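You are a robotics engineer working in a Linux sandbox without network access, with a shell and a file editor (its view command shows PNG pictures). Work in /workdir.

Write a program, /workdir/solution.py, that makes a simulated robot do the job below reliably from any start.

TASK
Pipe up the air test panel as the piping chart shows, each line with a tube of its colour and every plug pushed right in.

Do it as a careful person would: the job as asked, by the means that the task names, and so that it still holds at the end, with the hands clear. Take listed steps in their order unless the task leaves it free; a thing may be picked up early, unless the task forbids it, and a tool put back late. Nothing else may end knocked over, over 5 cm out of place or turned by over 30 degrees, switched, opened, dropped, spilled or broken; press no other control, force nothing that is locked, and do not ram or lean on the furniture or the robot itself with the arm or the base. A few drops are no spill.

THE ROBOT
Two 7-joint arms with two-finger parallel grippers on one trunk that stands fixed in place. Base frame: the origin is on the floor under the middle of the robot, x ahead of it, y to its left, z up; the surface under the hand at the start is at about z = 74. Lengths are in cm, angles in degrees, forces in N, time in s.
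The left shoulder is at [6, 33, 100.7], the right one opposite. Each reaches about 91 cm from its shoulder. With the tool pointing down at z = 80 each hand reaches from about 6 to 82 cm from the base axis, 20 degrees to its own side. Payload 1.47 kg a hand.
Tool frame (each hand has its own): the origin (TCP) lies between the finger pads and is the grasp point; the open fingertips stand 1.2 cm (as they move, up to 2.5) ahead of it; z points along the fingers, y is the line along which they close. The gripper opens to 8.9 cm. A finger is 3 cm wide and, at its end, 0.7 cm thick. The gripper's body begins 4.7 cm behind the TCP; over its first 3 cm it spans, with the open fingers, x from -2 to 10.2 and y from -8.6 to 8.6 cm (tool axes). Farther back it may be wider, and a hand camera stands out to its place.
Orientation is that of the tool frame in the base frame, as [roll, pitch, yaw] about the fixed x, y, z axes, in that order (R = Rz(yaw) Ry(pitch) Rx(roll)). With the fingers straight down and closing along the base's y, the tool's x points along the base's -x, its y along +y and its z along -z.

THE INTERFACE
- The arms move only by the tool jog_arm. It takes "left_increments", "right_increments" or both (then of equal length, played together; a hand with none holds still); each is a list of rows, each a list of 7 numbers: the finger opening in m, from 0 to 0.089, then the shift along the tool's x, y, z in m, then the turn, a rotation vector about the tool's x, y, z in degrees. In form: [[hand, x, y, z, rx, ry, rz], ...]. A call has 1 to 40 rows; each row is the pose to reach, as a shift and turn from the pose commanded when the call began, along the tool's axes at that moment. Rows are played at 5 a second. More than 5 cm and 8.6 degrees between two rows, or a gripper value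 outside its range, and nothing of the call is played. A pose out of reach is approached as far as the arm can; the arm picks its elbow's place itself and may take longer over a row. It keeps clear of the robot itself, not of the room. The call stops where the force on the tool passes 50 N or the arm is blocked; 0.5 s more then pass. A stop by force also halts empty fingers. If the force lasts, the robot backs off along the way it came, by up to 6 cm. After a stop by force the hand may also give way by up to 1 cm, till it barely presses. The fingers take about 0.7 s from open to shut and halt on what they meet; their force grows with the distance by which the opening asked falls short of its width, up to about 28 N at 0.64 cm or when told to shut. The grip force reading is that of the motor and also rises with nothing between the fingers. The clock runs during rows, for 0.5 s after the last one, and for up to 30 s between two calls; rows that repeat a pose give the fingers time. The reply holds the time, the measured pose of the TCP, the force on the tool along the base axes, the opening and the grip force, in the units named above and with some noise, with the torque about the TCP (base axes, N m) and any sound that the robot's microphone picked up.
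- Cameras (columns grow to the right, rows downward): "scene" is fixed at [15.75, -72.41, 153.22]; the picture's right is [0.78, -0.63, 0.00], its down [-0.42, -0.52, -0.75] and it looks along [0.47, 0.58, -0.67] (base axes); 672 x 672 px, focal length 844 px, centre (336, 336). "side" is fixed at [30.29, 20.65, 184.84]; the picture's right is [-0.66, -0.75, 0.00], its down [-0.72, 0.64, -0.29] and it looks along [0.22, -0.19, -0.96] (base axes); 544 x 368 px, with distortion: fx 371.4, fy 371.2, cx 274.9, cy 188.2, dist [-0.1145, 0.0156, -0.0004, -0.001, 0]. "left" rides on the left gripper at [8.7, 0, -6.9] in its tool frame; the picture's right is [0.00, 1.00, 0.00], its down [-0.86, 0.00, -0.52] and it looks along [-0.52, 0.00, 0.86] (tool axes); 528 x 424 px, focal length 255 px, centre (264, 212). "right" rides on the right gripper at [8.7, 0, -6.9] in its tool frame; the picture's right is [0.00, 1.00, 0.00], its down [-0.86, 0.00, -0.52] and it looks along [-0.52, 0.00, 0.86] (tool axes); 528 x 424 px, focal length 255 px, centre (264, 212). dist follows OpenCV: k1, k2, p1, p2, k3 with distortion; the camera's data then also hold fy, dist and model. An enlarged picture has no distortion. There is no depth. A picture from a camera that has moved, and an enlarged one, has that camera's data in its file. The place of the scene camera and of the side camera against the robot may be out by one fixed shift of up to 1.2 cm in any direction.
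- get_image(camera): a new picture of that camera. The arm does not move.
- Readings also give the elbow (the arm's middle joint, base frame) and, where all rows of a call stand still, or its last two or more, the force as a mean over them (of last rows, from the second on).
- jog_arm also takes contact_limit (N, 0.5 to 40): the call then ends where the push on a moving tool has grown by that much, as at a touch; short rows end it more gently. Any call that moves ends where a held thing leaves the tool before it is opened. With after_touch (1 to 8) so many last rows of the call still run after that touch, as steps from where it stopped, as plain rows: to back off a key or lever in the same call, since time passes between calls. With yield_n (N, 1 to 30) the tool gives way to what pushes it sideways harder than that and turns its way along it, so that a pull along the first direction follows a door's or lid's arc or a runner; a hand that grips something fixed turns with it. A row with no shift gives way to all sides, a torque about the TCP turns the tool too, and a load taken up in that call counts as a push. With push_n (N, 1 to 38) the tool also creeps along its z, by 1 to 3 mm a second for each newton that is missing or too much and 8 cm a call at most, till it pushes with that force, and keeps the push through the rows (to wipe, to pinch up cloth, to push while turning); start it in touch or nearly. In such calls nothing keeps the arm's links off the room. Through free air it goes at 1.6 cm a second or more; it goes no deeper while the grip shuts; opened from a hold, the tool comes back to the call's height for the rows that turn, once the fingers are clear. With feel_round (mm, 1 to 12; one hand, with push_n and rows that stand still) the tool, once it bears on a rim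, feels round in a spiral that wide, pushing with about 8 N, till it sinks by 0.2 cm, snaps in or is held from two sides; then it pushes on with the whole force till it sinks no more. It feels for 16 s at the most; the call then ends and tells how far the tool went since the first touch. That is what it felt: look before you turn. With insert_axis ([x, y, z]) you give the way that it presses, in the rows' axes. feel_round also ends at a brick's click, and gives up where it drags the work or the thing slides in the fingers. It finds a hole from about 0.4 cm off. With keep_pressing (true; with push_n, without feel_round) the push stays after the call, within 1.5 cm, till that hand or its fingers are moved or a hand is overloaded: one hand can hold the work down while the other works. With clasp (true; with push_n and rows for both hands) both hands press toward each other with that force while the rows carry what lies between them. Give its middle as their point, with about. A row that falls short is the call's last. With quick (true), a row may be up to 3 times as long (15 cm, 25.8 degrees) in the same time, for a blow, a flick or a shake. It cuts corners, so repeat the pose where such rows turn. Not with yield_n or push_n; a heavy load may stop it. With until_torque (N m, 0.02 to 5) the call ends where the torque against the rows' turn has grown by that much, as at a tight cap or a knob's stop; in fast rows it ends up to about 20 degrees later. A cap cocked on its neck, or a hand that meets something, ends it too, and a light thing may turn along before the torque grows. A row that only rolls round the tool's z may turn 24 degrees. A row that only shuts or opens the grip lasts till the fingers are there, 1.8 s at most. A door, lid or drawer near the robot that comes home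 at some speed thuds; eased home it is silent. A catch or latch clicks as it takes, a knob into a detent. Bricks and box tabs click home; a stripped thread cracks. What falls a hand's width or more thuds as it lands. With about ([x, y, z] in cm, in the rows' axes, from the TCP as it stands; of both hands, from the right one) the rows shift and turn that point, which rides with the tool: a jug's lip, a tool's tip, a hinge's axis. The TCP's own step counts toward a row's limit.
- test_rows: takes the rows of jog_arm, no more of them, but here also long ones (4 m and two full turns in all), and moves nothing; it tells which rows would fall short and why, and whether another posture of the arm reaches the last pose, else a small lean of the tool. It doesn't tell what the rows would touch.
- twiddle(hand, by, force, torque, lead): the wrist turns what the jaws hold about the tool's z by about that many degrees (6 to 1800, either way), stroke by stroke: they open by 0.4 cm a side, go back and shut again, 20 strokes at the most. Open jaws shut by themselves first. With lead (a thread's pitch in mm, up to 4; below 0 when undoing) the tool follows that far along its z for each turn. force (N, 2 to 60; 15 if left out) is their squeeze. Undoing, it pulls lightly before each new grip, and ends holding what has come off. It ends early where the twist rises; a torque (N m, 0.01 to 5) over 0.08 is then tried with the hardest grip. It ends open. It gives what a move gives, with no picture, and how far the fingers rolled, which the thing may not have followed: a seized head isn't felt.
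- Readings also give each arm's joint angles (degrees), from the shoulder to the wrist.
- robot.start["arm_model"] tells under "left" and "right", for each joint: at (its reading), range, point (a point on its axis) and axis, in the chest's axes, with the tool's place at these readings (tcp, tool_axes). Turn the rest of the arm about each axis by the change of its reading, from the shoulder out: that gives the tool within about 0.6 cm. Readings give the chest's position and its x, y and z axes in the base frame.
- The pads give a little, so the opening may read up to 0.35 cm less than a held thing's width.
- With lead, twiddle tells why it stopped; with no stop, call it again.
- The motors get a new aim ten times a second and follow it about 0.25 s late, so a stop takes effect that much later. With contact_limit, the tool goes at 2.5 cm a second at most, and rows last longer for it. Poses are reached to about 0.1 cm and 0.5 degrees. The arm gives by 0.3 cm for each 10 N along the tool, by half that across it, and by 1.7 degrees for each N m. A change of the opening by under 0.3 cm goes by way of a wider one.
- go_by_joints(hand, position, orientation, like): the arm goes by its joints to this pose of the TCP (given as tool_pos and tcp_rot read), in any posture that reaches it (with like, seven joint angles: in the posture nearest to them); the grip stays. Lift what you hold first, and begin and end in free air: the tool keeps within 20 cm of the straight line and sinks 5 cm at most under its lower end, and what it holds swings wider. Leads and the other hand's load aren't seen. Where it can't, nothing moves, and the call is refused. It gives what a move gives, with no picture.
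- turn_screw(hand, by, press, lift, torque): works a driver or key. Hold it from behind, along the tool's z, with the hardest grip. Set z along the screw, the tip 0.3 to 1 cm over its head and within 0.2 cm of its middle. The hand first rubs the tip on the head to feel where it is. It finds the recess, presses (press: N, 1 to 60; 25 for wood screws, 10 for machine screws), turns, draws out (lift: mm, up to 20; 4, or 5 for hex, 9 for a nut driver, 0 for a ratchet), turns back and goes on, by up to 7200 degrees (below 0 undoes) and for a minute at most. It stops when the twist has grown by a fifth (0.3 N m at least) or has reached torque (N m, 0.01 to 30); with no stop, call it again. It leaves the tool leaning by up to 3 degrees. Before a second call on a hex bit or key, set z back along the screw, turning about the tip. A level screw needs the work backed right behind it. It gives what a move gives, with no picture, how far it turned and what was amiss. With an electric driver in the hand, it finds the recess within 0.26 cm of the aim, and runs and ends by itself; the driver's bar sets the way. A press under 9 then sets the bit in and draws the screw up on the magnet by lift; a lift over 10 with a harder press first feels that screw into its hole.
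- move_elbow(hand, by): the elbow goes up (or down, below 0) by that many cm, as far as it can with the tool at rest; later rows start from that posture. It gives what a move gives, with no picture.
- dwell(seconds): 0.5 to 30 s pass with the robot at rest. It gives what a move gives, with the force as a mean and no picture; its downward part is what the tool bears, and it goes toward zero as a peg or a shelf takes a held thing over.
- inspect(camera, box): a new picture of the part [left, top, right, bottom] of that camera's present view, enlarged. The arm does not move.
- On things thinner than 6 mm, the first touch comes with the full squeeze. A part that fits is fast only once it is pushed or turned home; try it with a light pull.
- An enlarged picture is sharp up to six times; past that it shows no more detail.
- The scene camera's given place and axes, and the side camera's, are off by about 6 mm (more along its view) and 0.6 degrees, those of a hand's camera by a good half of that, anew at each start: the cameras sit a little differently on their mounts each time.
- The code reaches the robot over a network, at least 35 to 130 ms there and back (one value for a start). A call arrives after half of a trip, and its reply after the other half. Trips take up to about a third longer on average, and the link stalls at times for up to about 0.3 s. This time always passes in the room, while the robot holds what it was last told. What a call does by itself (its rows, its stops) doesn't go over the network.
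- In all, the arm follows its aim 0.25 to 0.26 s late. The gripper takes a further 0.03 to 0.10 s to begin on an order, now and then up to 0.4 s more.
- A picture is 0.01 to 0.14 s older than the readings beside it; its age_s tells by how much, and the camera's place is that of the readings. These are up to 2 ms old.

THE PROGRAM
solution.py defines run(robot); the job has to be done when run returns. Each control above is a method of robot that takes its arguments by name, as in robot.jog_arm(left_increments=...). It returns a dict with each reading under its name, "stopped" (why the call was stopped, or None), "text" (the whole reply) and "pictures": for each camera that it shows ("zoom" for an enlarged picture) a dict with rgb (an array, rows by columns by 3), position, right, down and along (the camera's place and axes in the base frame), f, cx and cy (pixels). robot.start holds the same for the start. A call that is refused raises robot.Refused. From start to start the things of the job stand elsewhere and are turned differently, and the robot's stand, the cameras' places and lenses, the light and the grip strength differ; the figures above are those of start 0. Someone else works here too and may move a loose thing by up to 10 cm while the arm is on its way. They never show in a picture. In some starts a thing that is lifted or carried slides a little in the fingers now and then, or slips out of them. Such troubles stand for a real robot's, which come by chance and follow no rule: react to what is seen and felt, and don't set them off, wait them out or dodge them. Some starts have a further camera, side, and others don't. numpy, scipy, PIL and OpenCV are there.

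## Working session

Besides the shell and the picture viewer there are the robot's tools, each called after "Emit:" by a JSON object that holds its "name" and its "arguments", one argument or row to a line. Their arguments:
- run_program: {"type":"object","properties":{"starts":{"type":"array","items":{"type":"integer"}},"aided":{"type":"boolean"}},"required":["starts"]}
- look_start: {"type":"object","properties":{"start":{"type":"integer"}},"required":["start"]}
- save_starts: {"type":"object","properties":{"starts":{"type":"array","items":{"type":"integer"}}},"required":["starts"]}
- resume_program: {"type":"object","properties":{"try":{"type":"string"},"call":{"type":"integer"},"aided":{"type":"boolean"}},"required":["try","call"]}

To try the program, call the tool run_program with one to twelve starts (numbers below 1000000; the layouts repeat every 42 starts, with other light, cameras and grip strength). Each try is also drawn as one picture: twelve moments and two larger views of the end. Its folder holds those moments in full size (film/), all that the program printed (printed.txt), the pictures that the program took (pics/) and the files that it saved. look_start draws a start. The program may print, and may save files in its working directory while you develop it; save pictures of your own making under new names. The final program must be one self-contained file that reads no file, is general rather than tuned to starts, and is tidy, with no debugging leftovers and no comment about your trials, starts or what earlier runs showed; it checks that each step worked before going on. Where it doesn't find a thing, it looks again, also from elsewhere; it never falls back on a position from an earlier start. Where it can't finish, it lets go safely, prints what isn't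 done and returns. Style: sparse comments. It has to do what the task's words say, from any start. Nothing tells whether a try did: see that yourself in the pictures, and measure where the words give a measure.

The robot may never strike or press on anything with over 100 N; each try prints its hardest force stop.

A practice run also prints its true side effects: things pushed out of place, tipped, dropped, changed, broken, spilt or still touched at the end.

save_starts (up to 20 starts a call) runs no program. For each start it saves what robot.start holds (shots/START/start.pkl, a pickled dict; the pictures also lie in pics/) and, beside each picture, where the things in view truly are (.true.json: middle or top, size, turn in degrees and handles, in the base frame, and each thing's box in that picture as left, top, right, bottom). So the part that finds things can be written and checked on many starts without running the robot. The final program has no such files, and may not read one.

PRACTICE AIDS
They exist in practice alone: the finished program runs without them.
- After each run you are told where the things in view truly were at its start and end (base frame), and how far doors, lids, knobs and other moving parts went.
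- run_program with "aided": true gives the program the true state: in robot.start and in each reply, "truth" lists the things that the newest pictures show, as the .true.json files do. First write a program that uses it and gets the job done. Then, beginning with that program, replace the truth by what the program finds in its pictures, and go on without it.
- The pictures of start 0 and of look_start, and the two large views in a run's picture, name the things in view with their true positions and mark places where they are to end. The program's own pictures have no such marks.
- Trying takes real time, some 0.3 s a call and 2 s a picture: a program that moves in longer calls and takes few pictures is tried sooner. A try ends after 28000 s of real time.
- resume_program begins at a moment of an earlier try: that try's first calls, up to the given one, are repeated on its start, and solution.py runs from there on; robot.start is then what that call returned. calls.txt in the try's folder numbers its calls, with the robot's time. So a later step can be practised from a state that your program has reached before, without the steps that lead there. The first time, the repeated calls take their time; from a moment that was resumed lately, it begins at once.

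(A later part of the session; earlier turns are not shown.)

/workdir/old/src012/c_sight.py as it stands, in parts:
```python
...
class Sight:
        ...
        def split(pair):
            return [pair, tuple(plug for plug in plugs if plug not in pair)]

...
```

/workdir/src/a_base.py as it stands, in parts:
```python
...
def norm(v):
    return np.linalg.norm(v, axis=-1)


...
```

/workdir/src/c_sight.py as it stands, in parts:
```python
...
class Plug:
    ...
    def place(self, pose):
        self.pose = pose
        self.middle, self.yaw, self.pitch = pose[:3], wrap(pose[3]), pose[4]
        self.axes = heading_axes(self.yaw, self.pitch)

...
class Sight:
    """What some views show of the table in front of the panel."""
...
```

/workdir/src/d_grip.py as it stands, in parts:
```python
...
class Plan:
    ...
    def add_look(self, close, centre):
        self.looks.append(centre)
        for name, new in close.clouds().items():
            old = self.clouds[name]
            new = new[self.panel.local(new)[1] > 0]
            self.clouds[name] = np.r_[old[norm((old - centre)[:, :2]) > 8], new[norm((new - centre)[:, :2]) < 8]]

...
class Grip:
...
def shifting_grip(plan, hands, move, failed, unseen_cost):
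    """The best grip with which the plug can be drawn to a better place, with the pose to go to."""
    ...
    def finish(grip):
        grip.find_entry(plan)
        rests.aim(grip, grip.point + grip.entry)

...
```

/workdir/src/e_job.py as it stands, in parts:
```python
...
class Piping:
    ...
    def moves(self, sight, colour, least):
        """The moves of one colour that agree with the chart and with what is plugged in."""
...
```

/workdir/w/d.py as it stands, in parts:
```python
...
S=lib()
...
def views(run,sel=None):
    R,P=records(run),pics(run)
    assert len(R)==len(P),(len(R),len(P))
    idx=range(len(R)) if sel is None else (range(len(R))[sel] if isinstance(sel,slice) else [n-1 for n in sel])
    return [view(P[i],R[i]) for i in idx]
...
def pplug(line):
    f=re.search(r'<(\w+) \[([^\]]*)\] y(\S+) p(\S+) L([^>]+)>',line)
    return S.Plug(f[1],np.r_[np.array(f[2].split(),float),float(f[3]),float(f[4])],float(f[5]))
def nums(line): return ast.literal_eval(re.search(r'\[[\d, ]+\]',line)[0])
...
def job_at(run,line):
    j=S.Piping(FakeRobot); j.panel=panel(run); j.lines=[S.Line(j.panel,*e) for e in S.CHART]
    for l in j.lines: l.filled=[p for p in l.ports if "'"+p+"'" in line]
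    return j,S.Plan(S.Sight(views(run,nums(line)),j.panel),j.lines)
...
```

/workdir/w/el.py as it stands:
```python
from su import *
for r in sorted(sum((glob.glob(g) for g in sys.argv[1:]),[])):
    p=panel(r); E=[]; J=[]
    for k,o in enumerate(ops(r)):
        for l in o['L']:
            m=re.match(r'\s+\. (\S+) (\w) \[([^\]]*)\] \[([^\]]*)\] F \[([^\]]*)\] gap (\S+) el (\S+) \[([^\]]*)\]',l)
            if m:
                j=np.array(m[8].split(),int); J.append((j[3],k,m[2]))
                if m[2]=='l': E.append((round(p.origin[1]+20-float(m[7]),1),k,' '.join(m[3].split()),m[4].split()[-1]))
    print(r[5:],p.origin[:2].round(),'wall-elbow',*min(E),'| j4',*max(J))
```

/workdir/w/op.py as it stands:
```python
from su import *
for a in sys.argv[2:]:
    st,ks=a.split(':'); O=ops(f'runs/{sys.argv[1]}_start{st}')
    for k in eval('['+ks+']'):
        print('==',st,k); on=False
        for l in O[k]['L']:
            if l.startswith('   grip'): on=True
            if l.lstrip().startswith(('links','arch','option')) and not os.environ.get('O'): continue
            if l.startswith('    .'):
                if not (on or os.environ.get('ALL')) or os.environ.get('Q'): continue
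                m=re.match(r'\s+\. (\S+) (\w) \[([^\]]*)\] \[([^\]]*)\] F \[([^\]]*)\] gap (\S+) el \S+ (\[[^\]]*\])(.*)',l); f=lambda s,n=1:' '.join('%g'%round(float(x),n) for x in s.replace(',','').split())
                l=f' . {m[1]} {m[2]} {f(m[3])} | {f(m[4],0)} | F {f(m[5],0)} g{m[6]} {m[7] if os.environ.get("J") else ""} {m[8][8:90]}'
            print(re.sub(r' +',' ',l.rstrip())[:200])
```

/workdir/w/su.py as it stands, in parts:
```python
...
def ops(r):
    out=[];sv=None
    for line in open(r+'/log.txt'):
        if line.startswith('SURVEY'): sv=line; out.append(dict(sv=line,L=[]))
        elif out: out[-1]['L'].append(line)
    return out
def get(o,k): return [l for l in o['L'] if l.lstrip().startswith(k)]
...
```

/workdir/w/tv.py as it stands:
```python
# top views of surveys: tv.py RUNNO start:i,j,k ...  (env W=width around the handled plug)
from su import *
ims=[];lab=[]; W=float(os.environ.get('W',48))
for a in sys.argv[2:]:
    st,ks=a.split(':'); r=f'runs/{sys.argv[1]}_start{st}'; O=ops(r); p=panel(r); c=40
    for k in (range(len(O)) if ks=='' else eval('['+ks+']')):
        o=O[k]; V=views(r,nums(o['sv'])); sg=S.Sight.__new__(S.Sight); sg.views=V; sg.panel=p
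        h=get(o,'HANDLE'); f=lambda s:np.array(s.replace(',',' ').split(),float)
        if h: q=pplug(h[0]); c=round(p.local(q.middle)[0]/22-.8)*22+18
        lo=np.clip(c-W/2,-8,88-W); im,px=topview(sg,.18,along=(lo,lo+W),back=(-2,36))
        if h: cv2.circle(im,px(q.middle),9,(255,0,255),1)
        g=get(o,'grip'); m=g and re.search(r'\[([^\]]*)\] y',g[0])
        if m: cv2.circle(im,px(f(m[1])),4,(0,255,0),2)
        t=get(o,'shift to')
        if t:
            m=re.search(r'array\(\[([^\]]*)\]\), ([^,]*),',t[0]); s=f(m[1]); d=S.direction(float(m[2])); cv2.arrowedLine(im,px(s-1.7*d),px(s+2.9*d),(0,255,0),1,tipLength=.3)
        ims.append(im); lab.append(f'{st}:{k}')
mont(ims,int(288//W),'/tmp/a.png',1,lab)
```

```bash
cd /workdir; ./py w/su.py 'runs/024*' | sed 's/\[lower end\]//g; s/on_something/land/g' | cut -c1-1100; ./py w/el.py 'runs/024_*' | cut -c1-60
```

```text
1297 1071.5 OK 0:SHUT2(n20) 1:D 2:C~st 3:C2 4:OPEN 5:E0 6:AIR 7:CUP0 8:VAC~tu 9:VAC^ 10:B1(n20) 11:DOWN 12:IN0 13:OUT 14:UP^0[ELBOW] 15:A 16:-
1341 1348.5 FAIL Stopped: the plugs that are left could n 0:C0 1:OPEN 2:OUT2 3:IN 4:D^2 5:SHUT(n24) 6:DOWN~st 7:DOWN0 8:B 9:E0 10:AIR 11:UP^0 12:A 13:CUP~tu!land[EASE] 14:CUP~tu!land[EASE] 15:CUP~tu!land[EASE] 16:CUP~tu!land 17:CUP~tu!land[EASE] 18:CUP~tu!land[EASE] 19:CUP~tu!land 20:CUP~tu!land[EASE] 21:CUP~tu!land 22:CUP~tu!land 23:VAC!was_seen 24:CUP~tu!land[EASE] 25:CUP~tu!land 26:CUP~tu!land[EASE] 27:VAC!was_seen 28:-
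1384 1389.4 OK 0:D~tu!land 1:OUT2 2:IN~tu 3:IN 4:VAC0 5:CUP 6:SHUT1(n14) 7:D 8:E1 9:AIR~tu 10:AIR(n14) 11:OPEN~tu 12:DOWN~st 13:DOWN0 14:B~tu 15:B~tu 16:B 17:UP0 18:A 19:OPEN~tu 20:OPEN0 21:C~tu[TUG] 22:C~tu 23:- 24:C(n19)(nosnap)[RESEAT] 25:-
1386 1100.9 OK 0:E0 1:AIR~tu[EASE][TUG] 2:AIR 3:DOWN2 4:B 5:IN^0 6:OUT 7:A2 8:UP~tu 9:UP 10:VAC2 11:CUP 12:SHUT~tu 13:SHUT0 14:D 15:OPEN~tu 16:OPEN0(n16) 17:C^ 18:-
1429 2012.7 OK 0:DOWN0 1:B 2:D2 3:SHUT 4:C2 5:OPEN~tu 6:OPEN!the_way 7:OPEN~tu 8:OPEN~tu[TUG] 9:OPEN~tu[TUG] 10:AIR0 11:E 12:OPEN~tu[TUG] 13:CUP~tu 14:CUP~tu 15:OPEN~tu 16:CUP~sl 17:OPEN^!the_way[TUG] 18:CUP~sl 19:OPEN!the_way 20:VAC~tu 21:IN~tu 22:IN0 23:OUT 24:VAC~tu 25:VAC2 26:CUP^!land[EASE] 27:CUP~tu 28:CUP 29:OPEN^!the_way[TUG] 30:OPEN^!the_way[TUG] 31:OPEN~tu 32:OPEN^ 33:UP~tu[EASE] 34:UP0 35:A(n14) 36:-
1478 1392.3 OK 0:AIR0 1:E 2:OPEN0 3:C 4:OUT2 5:IN~tu 6:IN 7:CUP0 8:VAC 9:DOWN^0 10:B^ 11:UP~tu!land 12:UP~tu[ELBOW] 13:SHUT~st[EASE] 14:SHUT!was_lifted 15:UP0[ELBOW] 16:A 17:SHUT~sl 18:D2(n33)(nosnap)[thud][RESEAT] 19:SHUT~tu 20:SHUT~st^ 21:SHUT^[thud] 22:-
1526 1235.3 OK 0:SHUT1 1:D~tu!land 2:D~st!land 3:D~st 4:D 5:E1 6:AIR 7:OPEN~tu!the_tube 8:OPEN~tu 9:IN2 10:OUT[ELBOW] 11:OPEN1(n14) 12:C~tu 13:C 14:CUP0 15:VAC^ 16:DOWN0(n14)[ELBOW] 17:B[ELBOW] 18:UP0[ELBOW] 19:A^(n14) 20:-
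1571 1325.7 OK 0:IN2 1:OUT 2:DOWN0 3:B 4:UP^0 5:A 6:E0 7:AIR 8:SHUT~tu 9:SHUT~tu 10:OPEN^0 11:C~tu 12:C~tu!land 13:C~tu[TUG] 14:C~tu 15:C 16:CUP0 17:VAC~tu 18:VAC 19:SHUT~tu 20:SHUT~st 21:SHUT0 22:D 23:-
1617 1285.1 OK 0:SHUT0 1:D 2:C2 3:OPEN~tu 4:OPEN 5:AIR^0 6:E^ 7:DOWN2 8:B 9:CUP0 10:VAC~tu[HOOKED][EASE] 11:VAC~tu[TUG] 12:VAC^!the_plug[EASE] 13:VAC^!the_plug[EASE] 14:VAC~tu[EASE] 15:UP0 16:A 17:VAC^(n22) 18:IN~tu 19:IN0 20:OUT^ 21:-
1671 1057.7 OK 0:SHUT2 1:D 2:C2 3:OPEN 4:E0 5:AIR 6:CUP0 7:VAC^!land[EASE] 8:VAC 9:DOWN0(n14) 10:B 11:IN^0 12:OUT~tu 13:OUT 14:UP~tu 15:UP0 16:A 17:-
1714 1216.5 OK 0:D1 1:SHUT 2:E0 3:AIR 4:OPEN^1 5:C~tu 6:C 7:B0 8:DOWN 9:CUP0 10:VAC~tu 11:VAC 12:A2 13:UP 14:IN0 15:OUT~tu^!land[EASE] 16:OUT~tu!land 17:OUT~tu!land[EASE] 18:OUT~tu[TUG] 19:OUT^ 20:-
1750 1725.9 OK 0:C1 1:OPEN 2:D^2 3:SHUT 4:AIR0 5:E^ 6:CUP0 7:VAC~tu[HOOKED][EASE] 8:VAC~tu[TUG] 9:VAC!land[EASE] 10:VAC^!the_plug[EASE] 11:OUT1 12:IN(n15)[ELBOW] 13:VAC^!go_in(n50)(nosnap)[EMPTY][EASE][TUG] 14:UP0 15:A 16:DOWN~tu!land[ELBOW] 17:DOWN~tu 18:VAC~tu[EASE][TUG] 19:DOWN1(n14)[ELBOW] 20:B~tu 21:B 22:VAC~tu[EASE] 23:VAC~tu 24:VAC~tu 25:VAC!land[EASE] 26:VAC~tu 27:VAC^(n24)(nosnap)[RESEAT] 28:-
024_start1297 [61. 39.] wall-elbow 15.0 14 53.24 28.74 113.9
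024_start1341 [71. 30.] wall-elbow 12.5 23 42.39 18.51 111.7
024_start1384 [66. 35.] wall-elbow 17.6 25 36.03 27.96 108. 
024_start1386 [66. 35.] wall-elbow 17.4 18 35.93 28.11 107.9
024_start1429 [71. 35.] wall-elbow 17.3 36 36.07 28. 107.98 
024_start1478 [61. 39.] wall-elbow 13.5 12 32.92 26.3 89.41 
024_start1526 [56. 29.] wall-elbow 6.5 18 37.46 24.03 98.99 
024_start1571 [61. 34.] wall-elbow 15.1 4 41.59 23.61 101.56
024_start1617 [66. 29.] wall-elbow 12.2 21 36.08 28.01 107.9
024_start1671 [71. 44.] wall-elbow 25.7 13 68.1 44.46 80.92 
024_start1714 [61. 44.] wall-elbow 22.8 15 34.13 17.54 111.9
024_start1750 [56. 30.] wall-elbow 7.0 19 35.31 15.41 105.14
```

```bash
cd /workdir && ./py w/cl.py 024 1341:13,16,22; cp /tmp/a.png /tmp/b.png; Q=1 ./py w/op.py 024 1341:13,14,16,19,22,26 | grep -v -e nudge -e pinched -e ' gap' -e other | cut -c1-170; sed -i 's/lo=np.clip(c-W\/2,-8,88-W)/lo=np.clip(c-W\/2,-8,100-W)/' w/tv.py; W=41 ./py w/tv.py 024 1341:0,9,13,26 1429:4,5,6,7,8,9,12,13,15,16,17,19,20,26,29,31,32
```

```text
== 1341 13
HANDLE 861.1 <yellow [ 67.24 -14.64 74.64] y47.4 p0.0 L0.81> CUP right tries 0
CLOSE [98, 97, 96] [ 67.24 -14.64 74.64]
 fitted <yellow [ 67.17 -14.76 74.81] y49.8 p-7.6 L0.89> []
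 direct None
CLOSE [101, 100, 99] [ 57.28 -31.33 74.44]
 grip <tube shift right [ 57.19 -31.35 75.94] y-34 t0.0 open1.6 a-21.7 rooms[0.39 1.95] entry[0. 0.] c26.4>
 down [0.16 0.07 0.23] [0.37 0.01 2.24]
SETBACK <run_path>.Setback: a finger landed on something
 EASE [ 0.03 -0.93 0. ]
 EASE [-0.05 1.03 0. ]
== 1341 14
HANDLE 899.1 <yellow [ 66.74 -15.6 74.64] y57.0 p0.0 L0.87> CUP right tries 1
CLOSE [107, 106, 105] [ 66.74 -15.6 74.64]
 fitted <yellow [ 66.81 -15.54 74.82] y52.8 p-8.2 L0.85> []
 direct None
CLOSE [110, 109, 108] [ 57.2 -31.81 74.44]
 grip <tube shift right [ 56.98 -32.08 75.69] y-51 t0.0 open1.6 a-21.7 rooms[0.43 1.95] entry[0. 0.] c29.5>
 down [ 0.24 -0. 0.68] [-0.3 0.3 3.1]
SETBACK <run_path>.Setback: a finger landed on something
 EASE [-0.99 -0.76 0. ]
== 1341 16
HANDLE 968.4 <yellow [ 66.49 -15.72 74.64] y13.8 p0.0 L0.67> CUP right tries 3
CLOSE [125, 124, 123] [ 66.49 -15.72 74.64]
 fitted <yellow [ 66.73 -15.48 74.8 ] y52.9 p-7.3 L0.86> []
 direct None
CLOSE [128, 127, 126] [ 56.45 -31.09 74.44]
 grip <tube shift right [ 56.46 -31.17 75.24] y-75 t0.0 open1.6 a-18.9 rooms[0.44 1.95] entry[0. 0.] c31.5>
 down [ 0.21 -0.01 1.04] [ 0.2 -0.4 4.4]
SETBACK <run_path>.Setback: a finger landed on something
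== 1341 19
HANDLE 1081.9 <yellow [ 66.6 -15.5 74.64] y55.4 p0.0 L0.91> CUP right tries 6
CLOSE [155, 154, 153] [ 66.6 -15.5 74.64]
 fitted <yellow [ 66.66 -15.47 74.79] y52.0 p-6.5 L0.89> []
 direct None
CLOSE [158, 157, 156] [ 57.23 -31.84 74.44]
 grip <tube shift right [ 56.47 -31.16 75.19] y-67 t0.0 open1.6 a-21.7 rooms[0.47 1.95] entry[0. 0.] c34.3>
 down [ 0.06 -0.04 1.04] [ 0.8 -1.5 4.1]
SETBACK <run_path>.Setback: a finger landed on something
== 1341 22
HANDLE 1184.4 <yellow [ 66.92 -15.35 74.64] y49.0 p0.0 L0.86> CUP right tries 9
CLOSE [182, 181, 180] [ 66.92 -15.35 74.64]
 fitted <yellow [ 66.84 -15.44 74.8 ] y49.5 p-7.0 L0.88> []
 direct None
CLOSE [185, 184, 183] [ 58.57 -32.61 74.44]
 grip <tube shift right [ 58.64 -32.29 75.94] y6 t0.0 open1.0 a-20.3 rooms[0.29 0.29] entry[0. 0.] c45.1>
 down [0.27 0.14 0.81] [-0.4 0.8 2.9]
SETBACK <run_path>.Setback: a finger landed on something
== 1341 26
HANDLE 1297.2 <yellow [ 66.57 -15.44 74.64] y53.6 p0.0 L0.90> CUP right tries 12
CLOSE [217, 216, 215] [ 66.57 -15.44 74.64]
 fitted <yellow [ 66.67 -15.43 74.77] y50.4 p-6.0 L0.86> []
 direct None
CLOSE [220, 219, 218] [ 58.65 -31.86 74.44]
 grip <tube shift right [ 56.36 -30.97 75.19] y-67 t0.0 open1.6 a-21.7 rooms[0.4 1.95] entry[0. 0.] c41.4>
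 down [ 0.18 -0.05 1.07] [ 0.1 -0.3 3.2]
SETBACK <run_path>.Setback: a finger landed on something
 EASE [-0.78 -0.46 0. ]
```

View /tmp/b.png

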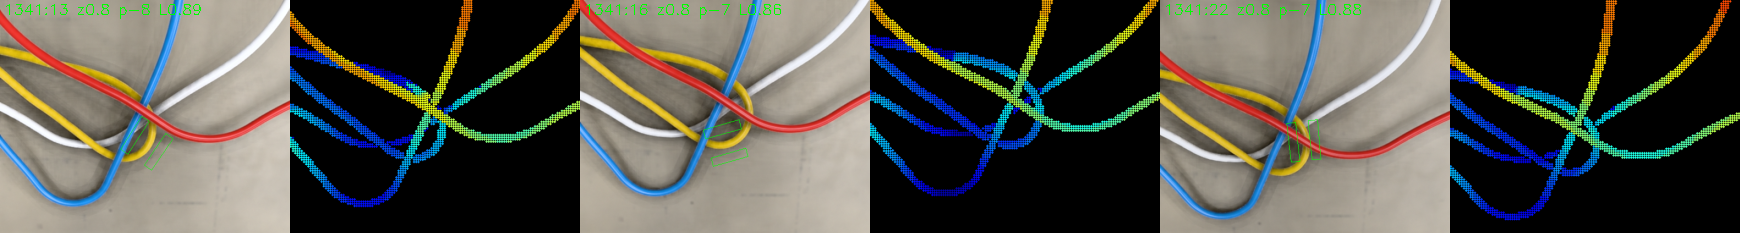

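View /tmp/a.png

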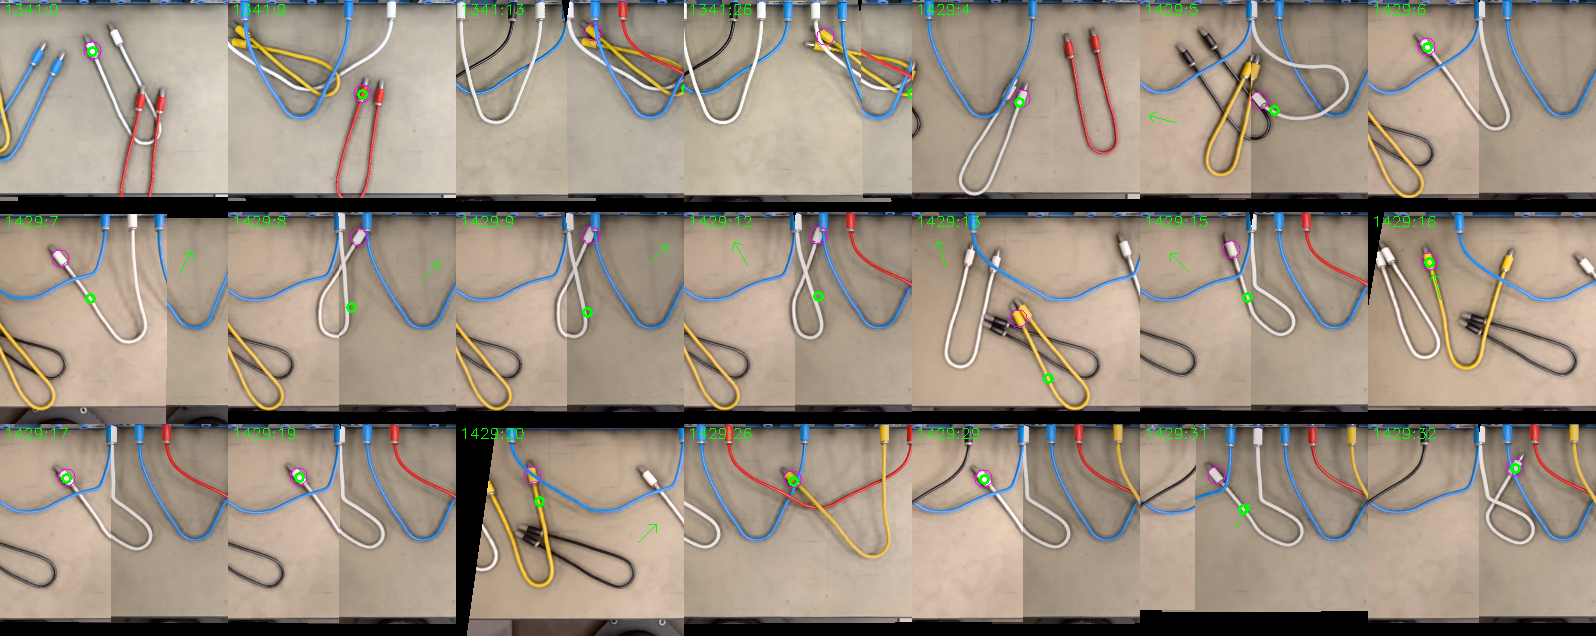

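```bash
cd /workdir && cat w/off.py; cat src/c_sight.py
```

```text
# offline replay of choose + grips on recorded ops: off.py RUN st:i,j
from su import *
ims=[];lab=[]
for a in sys.argv[2:]:
    st,ks=a.split(':'); r=f'runs/{sys.argv[1]}_start{st}'; O=ops(r)
    for k in eval('['+ks+']'):
        o=O[k]; j,plan=job_at(r,o['sv']); p=j.panel; j.is_pinned=lambda *a:False
        h=get(o,'HANDLE'); q=pplug(h[0])
        if os.environ.get('C'):
            move,hand=j.choose(plan,.6); g=None
        else:
            move=min(j.moves(plan.sight,q.colour,.4),key=lambda m:S.norm(m.plug.middle-q.middle))
            for l in get(o,'CLOSE'): plan.add_look(S.Sight(views(r,nums(l)),p),np.array(l[l.rindex('[')+1:l.rindex(']')].split(),float))
            move.plug.place(pplug(get(o,'fitted')[0]).pose)
            g=S.shifting_grip(plan,j.hands,move,[],1); print(st,k,S.direct_grip(plan,j.hands,move,[]) and round(S.direct_grip(plan,j.hands,move,[]).cost,1),g and (g.part,round(g.ahead),round(g.cost,1)))
        W=96 if os.environ.get('C') else 48
        lo=np.clip(p.local(q.middle)[0]-W/2,-8,88-W); im,px=topview(plan.sight,.18,along=(lo,lo+W),back=(-2,36))
        cv2.circle(im,px(move.plug.middle),9,(255,0,255),1)
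        if g:
            cv2.circle(im,px(g.point),4,(0,255,0),2); s=g.spot[0]; d=S.direction(g.spot[1]); cv2.arrowedLine(im,px(s-1.7*d),px(s+2.9*d),(0,255,0),1,tipLength=.3)
        elif move.first:
            L=move.landings()[move.lay]; cv2.arrowedLine(im,px(L[0]),px(L[2]),(0,255,0),1,tipLength=.3); cv2.polylines(im,[px(move.line.arch)],False,(0,255,0),1)
        ims.append(im); lab.append(f'{st}:{k} '+SH(move.port))
mont(ims,int(288//W),'/tmp/a.png',1,lab)
# ---------------------------------------------------------------- tubes and plugs

def colour_maps(view, panel):
    """How much each pixel looks like each tube colour, judged against the bare table round it."""
    size = view.rgb.shape[1::-1]
    rgb = cv2.GaussianBlur(view.rgb.astype(np.float32), (0, 0), 0.7) + 6
    small = np.log(cv2.resize(rgb, None, fx=0.25, fy=0.25, interpolation=cv2.INTER_AREA))
    spots = view.on_level(4 * mesh(range(small.shape[0]), range(small.shape[1]))[..., ::-1] + 2, panel.table)
    on_table = panel.on_table(spots)
    if not on_table.any():
        return np.zeros(rgb.shape[:2] + (len(MATERIALS),), np.float32)
    shades = small[on_table]
    usual = np.median(shades[shades.mean(1) > np.percentile(shades.mean(1), 70) - 0.6], 0)
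    scale = view.f / (view.place[2] - panel.table)
    table = usual
    for darker, lighter in ((0.5, 0.3), (0.25, 0.2), (0.15, 0.12)):
        off = small - table
        bare = (on_table & (np.ptp(off, axis=-1) < 0.09) & (off.mean(-1) > -darker)
                & (off.mean(-1) < lighter)).astype(np.float32)
        table = ((cv2.GaussianBlur(small * bare[..., None], (0, 0), 0.6 * scale) + 0.003 * usual)
                 / (cv2.GaussianBlur(bare, (0, 0), 0.6 * scale)[..., None] + 0.003))
    r, g, b = np.moveaxis(rgb / np.exp(cv2.resize(table, size)), -1, 0)
    blue = ramp(b - r, 0.3, 0.6) * ramp(b / r, 1.4, 1.8)
    redder = r * b / g ** 2
    red = ramp(r - g, 0.25, 0.55) * ramp(redder, 1.05, 1.35)
    yellow = ramp((r + g) / 2 - b, 0.18, 0.42) * ramp(g - b, 0.06, 0.15) * ramp(redder, 1.35, 1.05)
    plain = 1 - np.maximum(blue, np.maximum(red, yellow))
    white = ramp(b * b / r, 1.25, 1.65) * ramp(r, 0.8, 1.0) * plain
    # Unlike a shadow, black plastic has none of the table's tint.
    untinted = ramp(g - 6 * np.clip(b - g, -1, 0.15 * g), 0.65, 0.3) * ramp(b - r, 0.3, 0.2)
    black = ramp(g, 0.95, 0.45) * untinted
    black = np.minimum(cv2.morphologyEx(black, cv2.MORPH_CLOSE, disc(0.3 * scale)), untinted)
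    plain *= cv2.resize(on_table.astype(np.float32), size)
    black, metal = (cv2.morphologyEx(image * plain, cv2.MORPH_OPEN, disc(0.16 * scale))
                    for image in (black, untinted))
    return np.stack([black, white, blue, red, yellow, metal], -1).astype(np.float32)


class Plug:
    """pose holds the middle of the sleeve, and the yaw and pitch of the way the plug points."""

    def __init__(self, colour, pose, likeness=1.0, port=None):
        self.colour, self.likeness, self.port = colour, likeness, port
        self.mate = self.tube = None
        self.place(pose)

    def place(self, pose):
        self.pose = pose
        self.middle, self.yaw, self.pitch = pose[:3], wrap(pose[3]), pose[4]
        self.axes = heading_axes(self.yaw, self.pitch)

    def point(self, ahead):
        return self.middle + ahead * self.axes[:, 0]

    def is_right_end(self, ahead=-LEG):
        """Whether this end's leg is the right one of the two, by default at the tube's bend."""
        across = self.mate.point(ahead) - self.point(ahead)
        return across @ (self.axes[:, 1] + self.mate.axes[:, 1]) > 0

    def crosses_mate(self):
        return bool(self.mate) and self.is_right_end() != self.is_right_end(REAR)

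    def lies_under_mate(self, cloud):
        """Tells by the heights of the tube's points which of two crossed legs is the lower one."""
        legs = []
        for end in (self, self.mate):
            x, y, _ = ((cloud - end.middle) @ heading_axes(end.yaw)).T
            legs.append((abs(y) < 0.4) & (x < REAR - 0.3) & (x > -10))
        own, other = (cloud[leg & ~(legs[0] & legs[1]), 2] for leg in legs)
        rise = own.mean() - other.mean() if len(own) and len(other) else 0
        return rise < 0.02 * (self.pitch - self.mate.pitch)

    def overlaps(self, other):
        ahead, aside, _ = (other.middle - self.middle) @ self.axes
        return abs(ahead) < 1.8 and abs(aside) < 1.0

    def __repr__(self):  #DBG
        return f'<{self.colour} {self.port or self.middle} y{self.yaw:.1f} p{self.pitch:.1f} L{self.likeness:.2f}>'  #DBG


def plug_frames(view, poses):
    """For each pose, rows: along the plug, across it as the view shows it, and toward the camera."""
    axis = direction(poses[:, 3], poses[:, 4])
    across = unit(np.cross(axis, poses[:, :3] - view.place))
    return np.stack([axis, across, np.cross(axis, across)], 1)


def plug_pixels(view, poses, spots):
    """For each pose, the pixels that show these (ahead, across) spots on and beside the plug."""
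    ahead, aside = spots.reshape(-1, 2).T
    radius = np.interp(ahead, [REAR - 0.4, REAR - 0.1, SLEEVE + 0.4, SLEEVE + 0.7],
                       [TUBE_R, SLEEVE_R, SLEEVE_R, STEM_R])
    local = np.stack([ahead, aside, np.sqrt(np.maximum(radius ** 2 - aside ** 2, 0))], -1)
    return view.project(poses[:, None, :3] + local @ plug_frames(view, poses)).reshape((-1,) + spots.shape)


def plug_likeness(view, colour, poses):
    """About 1 where a plug lies in plain view, and 0.5 or less where there is none."""
    own = view.maps[colour]

    def seen(image, ahead, across):
        return sample(image, plug_pixels(view, poses, mesh(ahead, across)))

    def share(image, ahead, across):
        return seen(image, ahead, across).mean((1, 2))

    along = np.linspace(0.2 - SLEEVE, SLEEVE - 0.2, 6)
    allowed = np.maximum(own, 0.6 * view.covers[colour])
    tube = seen(allowed, [-2.2, -2.7, -3.3, -3.9], [-0.2, 0, 0.2]).max(2).mean(1)
    return (share(allowed, along, [-0.5, -0.3, 0, 0.3, 0.5])
            - 0.4 * share(own, along, [-0.95, 0.95])
            - 0.2 * share(own, [1.7, 2.1], [-0.6, 0.6])
            - 0.15 * share(own, [-1.5], [-0.45, 0, 0.45])
            - 0.15 * share(own, [-2.0, -2.4], [-0.6, 0.6])
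            - 0.15 * share(own, [3.3, 3.7], [-0.15, 0.15])
            - (0.1 if colour == "white" else 0.4) * share(own, [1.8, 2.2, 2.6], [-0.2, 0, 0.2])
            - 0.3 * (1 - tube))


def fit_lying(view, plug):
    """Fits the sleeve's outline in one view, taking the plug to lie flat on the table."""
    spots = mesh(np.arange(-1.65, 1.7, 0.1), np.arange(-1.05, 1.1, 0.1)).reshape(-1, 2)
    inside = np.minimum(SLEEVE - abs(spots[:, 0]), SLEEVE_R - abs(spots[:, 1]))
    weights = inside * np.exp(-(inside / 0.22) ** 2)
    weights /= np.where(weights > 0, weights[weights > 0].sum(), -weights[weights < 0].sum())
    image = np.maximum(view.maps[plug.colour], 0.4 * view.covers[plug.colour])
    pose = climb(lambda poses: sample(image, plug_pixels(view, poses, spots)) @ weights,
                 plug.pose, np.diag([0.15, 0.15, 0, 4, 0])[[0, 1, 3]])
    return Plug(plug.colour, pose, plug_likeness(view, plug.colour, pose[None])[0])


def plug_edges():
    """Rows: a point on an edge, the way across that edge, and the way that an end face there looks."""
    edges = []
    for first, last, radius in ((0.2 - SLEEVE, SLEEVE - 0.2, SLEEVE_R), (SLEEVE + 0.35, TIP - 0.2, STEM_R)):
        for ahead, side in product(np.arange(first, last + 0.01, 0.2), (-1, 1)):
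            edges.append((ahead, side * radius, 0.03 * radius, 0, 1, 0))
    for ahead, radius, facing, angles in (
            (REAR, COLLAR_R, -1, (-55, -40, 40, 55)), (-SLEEVE, COLLAR_R, 0, range(-45, 46, 15)),
            (SLEEVE, SLEEVE_R - 0.07, 1, (-60, -50, -40, 40, 50, 60)), (SLEEVE, STEM_R, 0, range(-40, 41, 20)),
            (TIP, STEM_R - 0.07, 1, range(-40, 41, 20))):
        edges += [(ahead, radius * np.sin(a), radius * np.cos(a), 1, 0, facing) for a in np.radians(angles)]
    return np.array(edges)


def edge_score(view, near, width):
    """A function that tells for plug poses how sharply their edges show in this view."""
    image = cv2.GaussianBlur(np.log(view.rgb.astype(np.float32) + 40), (0, 0), 0.7 * width * view.f / view.depth(near))
    edges = plug_edges()

    def score(poses):
        frames = plug_frames(view, poses)
        camera_ahead = ((view.place - poses[:, :3]) * frames[:, 0]).sum(-1)
        local = np.repeat(edges[None, :, :3], len(poses), 0)
        local[..., 2] *= np.where((camera_ahead[:, None] - edges[:, 0]) * edges[:, 5] > 0, -1, 1)
        points, across = poses[:, None, :3] + local @ frames, width * edges[:, 3:5] @ frames[:, :2]
        step = norm(sample(image, view.project(points + across)) - sample(image, view.project(points - across)))
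        return (step / (step + 0.25)).mean(1)

    return score


def lowest_point(poses):
    slope = np.sin(np.radians(poses[..., 4]))
    return poses[..., 2] + np.minimum(-SLEEVE * abs(slope) - SLEEVE_R, TIP * slope - STEM_R)


class Sight:
    """What some views show of the table in front of the panel."""

    def __init__(self, views, panel):
        self.views, self.panel = views, panel
        for view in views:
            maps = colour_maps(view, panel)
            view.maps = {name: maps[..., k].copy() for k, name in enumerate(MATERIALS)}
            view.covers = {colour: np.max([view.maps[other] for other in COLOURS[2:] if other != colour], 0)
                           for colour in COLOURS}
            view.maps["any"] = maps.max(-1)

    def best_view(self, points, near=None):
        """For each point, the number of the view that shows it from most nearly above it (or near), or -1."""
        near = points if near is None else near
        away = np.array([np.where(view.shows(points, 2), norm((near - view.place)[..., :2]), np.inf)
                         for view in self.views])
        return np.where(np.isfinite(away.min(0)), away.argmin(0), -1)

    def view_of(self, point):
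        return self.views[self.best_view(point)]

    def share(self, name, points, unseen=0.0, near=None):
        best, out = self.best_view(points, near), np.full(points.shape[:-1], unseen, np.float32)
        for k, view in enumerate(self.views):
            if (best == k).any():
                out[best == k] = sample(view.maps[name], view.project(points[best == k]))
        return out

    def pass_over(self, points, radius, views, colour=None):
        """From now on takes what runs through these points, or what has this colour there, for mere cover."""
        for view in views:
            near = np.zeros_like(view.maps["any"])
            width = 2 * radius * view.f / view.depth(points[0])
            cv2.polylines(near, [view.project(points).astype(np.int32)], False, 1, int(width) + 2)
            mask = near * cv2.morphologyEx(view.maps[colour], cv2.MORPH_CLOSE, disc(width / 3)) if colour else near
            for name in MATERIALS:
                view.maps[name] *= 1 - (near if name in (colour, "metal") else mask)
            for name in COLOURS:
                view.covers[name] = np.maximum(view.covers[name], mask)

    def plugs(self, colour):
        """What looks like a loose plug of this colour, likeliest first."""
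        panel = self.panel
        grid = panel.before(*mesh(np.arange(WALL + 1, 100, 0.2), np.arange(-1, TABLE_DEPTH + 2, 0.2)).T, SLEEVE_R)
        core = cv2.filter2D(self.share(colour, grid), -1, disc(3) / disc(3).sum())
        tried = mesh([-0.35, 0, 0.35], [-0.35, 0, 0.35], [0], np.arange(0, 360, 12), [0]).reshape(-1, 5)
        guesses = []
        while core.max() > 0.35 and len(guesses) < 110:
            row, column = np.unravel_index(core.argmax(), core.shape)
            cv2.circle(core, (int(column), int(row)), 4, 0, -1)
            poses = np.r_[grid[row, column], 0, 0] + tried
            likeness = plug_likeness(self.view_of(grid[row, column]), colour, poses)
            guesses.append(Plug(colour, poses[likeness.argmax()], likeness.max()))
        found, kept = [], []
        for guess in sorted(guesses, key=lambda plug: -plug.likeness)[:20]:
            if guess.likeness > 0.3 and not any(guess.overlaps(plug) and plug.likeness > 0.75 for plug in found):
                found.append(fit_lying(self.view_of(guess.middle), guess))
        for plug in sorted(found, key=lambda plug: -plug.likeness):
            if plug.likeness > 0.35 and not any(plug.overlaps(other) for other in kept):
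                kept.append(plug)
        return kept

    def trace(self, plug, others, height=TUBE_R):
        """Follows the plug's tube: its likeliest course, and a (cost, points) to each other plug."""
        def tube_end(end):
            view = self.views[self.best_view(end.point(REAR), plug.middle)]
            return view.on_level(view.project(end.point(REAR - 0.2)), self.panel.table + height)

        step, bends = 0.7, vec(0, -5, 5, -12, 12, -20, 20, -30, 30, -45, 45)
        ends = [tube_end(other) for other in others]
        paths, yaws, costs = tube_end(plug)[None, None], vec(plug.yaw + 180), vec(0)
        routes, course = [(np.inf, None)] * len(others), None
        for length in np.arange(step, TUBE_LENGTH * 1.25, step):
            parents = np.repeat(np.arange(len(yaws)), len(bends))
            ease = np.interp(abs(length - TUBE_LENGTH / 2), (5, 9), (60, 30))
            costs = (costs[:, None] + (bends / ease) ** 2).ravel()
            yaws = (yaws[:, None] + bends).ravel()
            points = paths[parents, -1] + step * direction(yaws)
            hidden = np.maximum(self.share("any", points, near=plug.middle), self.panel.local(points)[1] > TABLE_DEPTH)
            costs += ramp(self.share(plug.colour, points, near=plug.middle), 0.8, 0.1) * (1 - 0.7 * hidden)
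            order = np.argsort(costs)
            cells = np.round(np.c_[points[order, :2] / 0.25, yaws[order] / 8]) @ vec(1e6, 1e3, 1)
            keep = order[np.sort(np.unique(cells, return_index=True)[1])][:200]
            paths = np.concatenate([paths[parents[keep]], points[keep, None]], 1)
            doubled = (norm(paths[:, :-3] - paths[:, -1:]) < 0.6).any(1)
            yaws, costs = yaws[keep], costs[keep] + 0.6 * doubled
            if length < TUBE_LENGTH:
                course = paths[0]
            for k, (other, end) in enumerate(zip(others, ends)):
                total = (costs + (norm(paths[:, -1] - end) / 0.8) ** 2 + (wrap(yaws - other.yaw) / 40) ** 2
                         + ((length - TUBE_LENGTH) / 4) ** 2)
                if total.min() < routes[k][0]:
                    routes[k] = total.min(), paths[total.argmin()]
        return course, routes

    def pair_up(self, plugs):
        """Tells each plug its tube and, where the tube can be followed all the way, its mate."""
        links = []
        for plug in plugs:
            others = [other for other in plugs if other is not plug]
            plug.tube, routes = self.trace(plug, others)
            links += [(cost - 10 * (plug.likeness + other.likeness), plug, other, path)
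                      for other, (cost, path) in zip(others, routes) if cost < 15]
            log('   links', plug, [round(float(r[0]), 1) for r in routes])  #DBG
        for _, plug, other, path in sorted(links, key=lambda link: link[0]):
            if not plug.mate and not other.mate:
                plug.mate, plug.tube = other, path
                other.mate, other.tube = plug, path[::-1]

    def locate(self, plug, eye):
        """Measures in these close views a plug that lies somewhere on the line of sight from eye."""
        table = self.panel.table

        def sunk(poses):
            return np.maximum(table - 0.25 - lowest_point(poses), 0)

        def likeness(poses):
            each = np.sort([plug_likeness(view, plug.colour, poses) for view in self.views], 0)
            return vec(0.2, 0.35, 0.45) @ each - sunk(poses)

        ray = (eye - plug.middle) / (eye - plug.middle)[2]
        tried = mesh([-0.3, 0, 0.3], [-0.3, 0, 0.3], np.arange(0, 6.1, 0.4), [-12, 0, 12, 168, 180, 192],
                     [-36, -18, 0, 18]).reshape(-1, 5)
        tried[:, :2] += np.outer(tried[:, 2], ray[:2])
        pose = climb(likeness, plug.pose + tried[likeness(plug.pose + tried).argmax()],
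                     np.diag([0.15, 0.15, 0.3, 5, 8]))
        steps = np.diag([0.08, 0.08, 0.2, 2, 5])
        tried = pose + mesh([0], [0], range(-3, 4), [0], range(-4, 5)).reshape(-1, 5) @ steps
        for fineness in (1, 0.5):
            scores = [edge_score(view, pose[:3], 0.09 * fineness) for view in self.views]

            def sharpness(poses):
                return sum(score(poses) for score in scores) - sunk(poses)

            pose = climb(sharpness, tried[sharpness(tried).argmax()], steps * fineness)
            tried = pose[None]
        plug.likeness = likeness(tried)[0]
        pose[4] *= abs(pose[4]) > 4
        if lowest_point(pose) < table + 0.2:
            pose[2] += table - lowest_point(pose)
        plug.place(pose)

    def standing_out(self, plug):
        """How far a plug that should be seated stands out of its port, or None if it is not there."""
        outs = np.arange(-0.2, 1.7, 0.04)
        poses = plug.pose - np.outer(outs, [*plug.axes[:, 0], 0, 0])
        spots = mesh(np.arange(0.2 - SLEEVE, 0.9, 0.2), [-0.45, 0, 0.45])
        filled = np.min([sample(view.maps[plug.colour], plug_pixels(view, poses, spots)).mean((1, 2))
                         for view in self.views], 0)
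        sharpness = np.mean([edge_score(view, plug.middle, 0.06)(poses) for view in self.views], 0)
        best = (sharpness + 0.2 * filled).argmax()
        log('   SEAT', plug.port, plug.colour, round(outs[best], 2), round(filled[best], 2), round(sharpness[best], 2), [v.n for v in self.views])  #DBG
        return outs[best] if filled[best] > 0.4 else None

    def clouds(self):
        """By material, points on what the first view shows, at the heights where the others agree."""
        top, *others = self.views
        pixels = mesh(*(np.arange(2, size, 4) for size in top.rgb.shape[:2]))[..., ::-1]
        heights = np.r_[np.arange(0.3, 2, 0.2), np.arange(2.2, 8.5, 0.3)]
        points = np.array([top.on_level(pixels, self.panel.table + height) for height in heights])
        spots = [view.project(points) for view in others]
        clouds = {}
        for name in MATERIALS:
            own = sample(top.maps[name], pixels)
            agreed = own * sum(sample(view.maps[name], at, 0.5) for view, at in zip(others, spots))
            best = (gaussian_filter(agreed, (0.7, 2.5, 2.5)) - 0.2 * ramp(heights, 1, 3)[:, None, None]).argmax(0)
            clouds[name] = np.take_along_axis(points, best[None, ..., None], 0)[0][own > 0.5]
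        return clouds
```

```bash
cd /workdir && cat > w/cand.py <<'EOF'
# list shifting candidates: cand.py RUN st:i
from su import *
st,k=sys.argv[2].split(':'); r=f'runs/{sys.argv[1]}_start{st}'; o=ops(r)[int(k)]
j,plan=job_at(r,o['sv']); q=pplug(get(o,'HANDLE')[0])
move=min(j.moves(plan.sight,q.colour,.4),key=lambda m:S.norm(m.plug.middle-q.middle))
for l in get(o,'CLOSE')[:int(os.environ.get('N',1))]: plan.add_look(S.Sight(views(r,nums(l)),j.panel),np.array(l[l.rindex('[')+1:l.rindex(']')].split(),float))
move.plug.place(pplug(get(o,'fitted')[0]).pose)
def ch(grips,finish,failed):
    best={}
    for g in grips:
        c0=g.cost
        if np.isfinite(c0): finish(g)
        if g.ahead not in best or (g.cost,c0)<best[g.ahead][:2]: best[g.ahead]=(g.cost,c0,g)
    for a,(c,c0,g) in best.items(): print(round(c0,1),g, np.round(g.spot[2:],1) if g.target else '', g.target and (g.spot[0][:2].round(),round(g.spot[1])))
S.cheapest=ch; S.shifting_grip(plan,j.hands,move,[],1)
EOF
./py w/cand.py 024 1341:13 | cut -c1-200; Q=1 O=1 ./py w/op.py 024 1341:4,6,9,13 | grep -e option -e == | cut -c1-150;  W=72 ./py w/tv.py 024 1341:4,5,6,13
```

```text
inf <sleeve DIRECT left [ 66.98 -14.99  74.85] y50 t0.0 open2.3 a-0.3 rooms[0.32 1.95] entry[0. 0.] cinf>  None
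inf <stem DIRECT left [ 69.15 -12.41  74.4 ] y50 t0.0 open1.8 a3.1 rooms[0.56 1.95] entry[0. 0.] cinf>  None
inf <tube DIRECT left [ 64.84 -17.23  74.69] y60 t0.0 open1.0 a-3.5 rooms[0.28 0.31] entry[0. 0.] cinf>  None
inf <tube DIRECT left [ 64.16 -18.59  74.84] y72 t0.0 open1.6 a-4.9 rooms[0.29 1.95] entry[0. 0.] cinf>  None
inf <tube DIRECT left [ 63.96 -19.83  74.94] y85 t0.0 open1.6 a-6.3 rooms[0.39 1.95] entry[0. 0.] cinf>  None
inf <tube DIRECT left [ 63.83 -21.17  74.74] y81 t0.0 open1.6 a-7.7 rooms[0.63 1.95] entry[0. 0.] cinf>  None
inf <tube DIRECT left [ 63.58 -22.34  74.54] y74 t0.0 open1.9 a-9.1 rooms[1.4  1.95] entry[0. 0.] cinf>  None
7.5 <tube shift right [ 62.56 -26.84  74.44] y73 t0.0 open2.1 a-13.3 rooms[1.95 1.95] entry[ 0.95 -0.3 ] c31.4> [ 1.2 23.3] (array([ 58., -14.]), 60)
7.6 <tube shift right [ 62.15 -28.03  74.44] y70 t0.0 open2.1 a-14.7 rooms[1.95 1.95] entry[ 0.47 -0.17] c31.7> [ 2.1 23.7] (array([ 52., -33.]), 30)
7.7 <tube shift right [ 61.65 -29.18  74.44] y62 t0.0 open2.1 a-16.1 rooms[1.95 1.95] entry[ 0.44 -0.23] c31.8> [ 2.1 23.7] (array([ 52., -33.]), 30)
7.8 <tube shift right [ 61.17 -29.99  74.44] y54 t0.0 open2.1 a-17.5 rooms[1.95 1.95] entry[0.99 0.51] c32.3> [ 2.1 23.9] (array([ 52., -33.]), 30)
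7.8 <tube shift right [ 59.7  -31.01  74.44] y30 t0.0 open2.1 a-18.9 rooms[1.95 1.95] entry[3.04 1.73] c37.1> [ 2.3 24.2] (array([ 50., -35.]), 45)
7.8 <tube shift right [ 58.1  -31.69  74.44] y-7 t0.0 open2.1 a-20.3 rooms[1.95 1.95] entry[-1.55 -0.31] c20.5> [ 2.5 11.6] (array([ 52., -33.]), 45)
8.1 <tube shift right [ 57.28 -31.33  74.44] y-34 t0.0 open2.1 a-21.7 rooms[1.95 1.95] entry[-0.69 -0.14] c20.2> [ 2.5 11.7] (array([ 52., -33.]), 45)
== 1341 4
 option 0.6 <blue [ 62.97 -18.65 74.64] y-29.8 p0.0 L0.97> VALVE D (22.7, array([11.24, 12.72, 4.78])) <sleeve DIRECT right [ 62.71 -18.5 74.64] y-30 
 option 0.7 <yellow [64.9 -6.97 74.64] y5.0 p0.0 L1.00> CUP (23.1, array([1.81, 0.23, 7.13])) <sleeve DIRECT right [64.6 -6.99 74.64] y5 t15.0 open2.4
 option 0.9 <red [ 56.37 -36.17 74.64] y-16.6 p0.0 L1.00> VALVE E (23.3, array([1.09, 6.05, 5.28])) <sleeve DIRECT right [ 56.09 -36.08 74.64] y-17 t1
 option 2.1 <blue [ 61.14 -22.15 74.64] y-27.7 p0.0 L0.94> GATE SHUT (24.3, array([ 6.34, 11.33, 7.36])) <sleeve DIRECT right [ 60.88 -22.01 74.64] y-
 option 2.9 <red [ 55.85 -39.22 74.64] y-10.2 p0.0 L1.00> EJECTOR AIR (25.4, array([3.18, 8.03, 8.09])) <sleeve DIRECT right [ 55.56 -39.17 74.64] y-1
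== 1341 6
 option 0.6 <blue [61.11 10.09 74.64] y-29.6 p0.0 L0.94> PRESS DOWN (21.5, array([4.96, 9.92, 9.99])) <sleeve DIRECT left [60.85 10.24 74.64] y-30 t15
 option 0.8 <red [ 56.42 -36.17 74.64] y-16.6 p0.0 L1.00> VALVE E (22.0, array([ 0.96, 5.4 , 13.35])) <sleeve DIRECT right [ 56.13 -36.09 74.64] y-17 
 option 1.8 <yellow [ 67.25 -14.73 74.64] y52.8 p0.0 L0.77> CUP (21.5, array([ 8.46, 6.92, 13.3 ])) None
 option 3.8 <red [ 55.91 -39.22 74.64] y-9.8 p0.0 L1.00> EJECTOR AIR (25.0, array([ 3.98, 16.11, 10.56])) <sleeve DIRECT right [ 55.62 -39.17 74.64] y
 option 7.8 <blue [60.02 7.53 74.64] y-20.0 p0.0 L0.84> VALVE B (25.9, array([ 9.3 , 12.63, 12.69])) <sleeve DIRECT left [59.87 7.58 74.64] y-20 t22.0
== 1341 9
 option 0.9 <red [ 56.39 -36.15 74.64] y-16.6 p0.0 L1.00> VALVE E (17.7, array([ 1.07, 5.9 , 12.94])) <sleeve DIRECT right [ 56.1 -36.06 74.64] y-17 t
 option 1.3 <white [64.06 27.53 74.64] y68.3 p0.0 L0.79> PRESS UP (17.1, array([ 5.2 , 8.04, 13.08])) <sleeve DIRECT left [63.95 27.26 74.64] y68 t15.
 option 1.8 <yellow [ 67.21 -14.7 74.64] y51.4 p0.0 L0.77> CUP (17.1, array([ 8.68, 7.13, 13.26])) None
 option 4.2 <red [ 55.89 -39.21 74.64] y-9.6 p0.0 L1.00> EJECTOR AIR (21.1, array([ 4.44, 16.32, 10.52])) <sleeve DIRECT right [ 55.59 -39.16 74.64] y
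 option 4.4 <white [69.06 25.53 74.64] y66.2 p0.0 L0.94> VALVE A (18.5, array([17.14, 17.66, 6.55])) None
== 1341 13
 option 1.8 <yellow [ 67.24 -14.64 74.64] y47.4 p0.0 L0.81> CUP (9.8, array([ 9.83, 14.91, 16.09])) None
```

View /tmp/a.png

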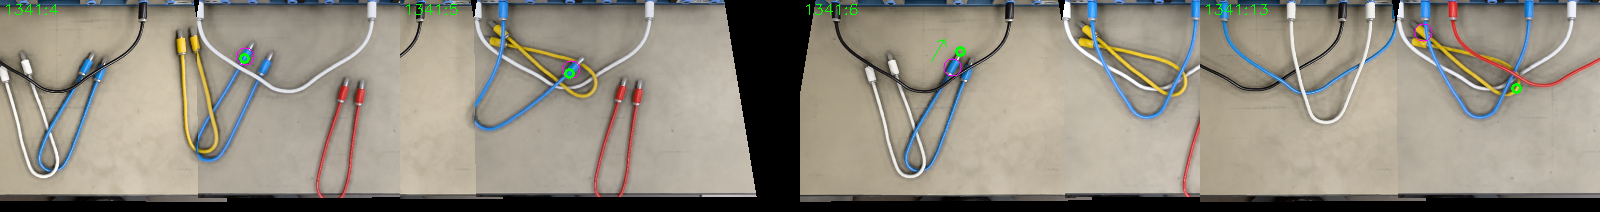

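```bash
cd /workdir && W=36 ./py w/tv.py 024 1750:6,7,8,9,10,13,18,22,23,24,25,27 1617:9,10,11,12,14,17 1714:14,15,16,18,19 1571:10,11,12,13,14,15 1384:21,22,24
```

```text
(no output)
```

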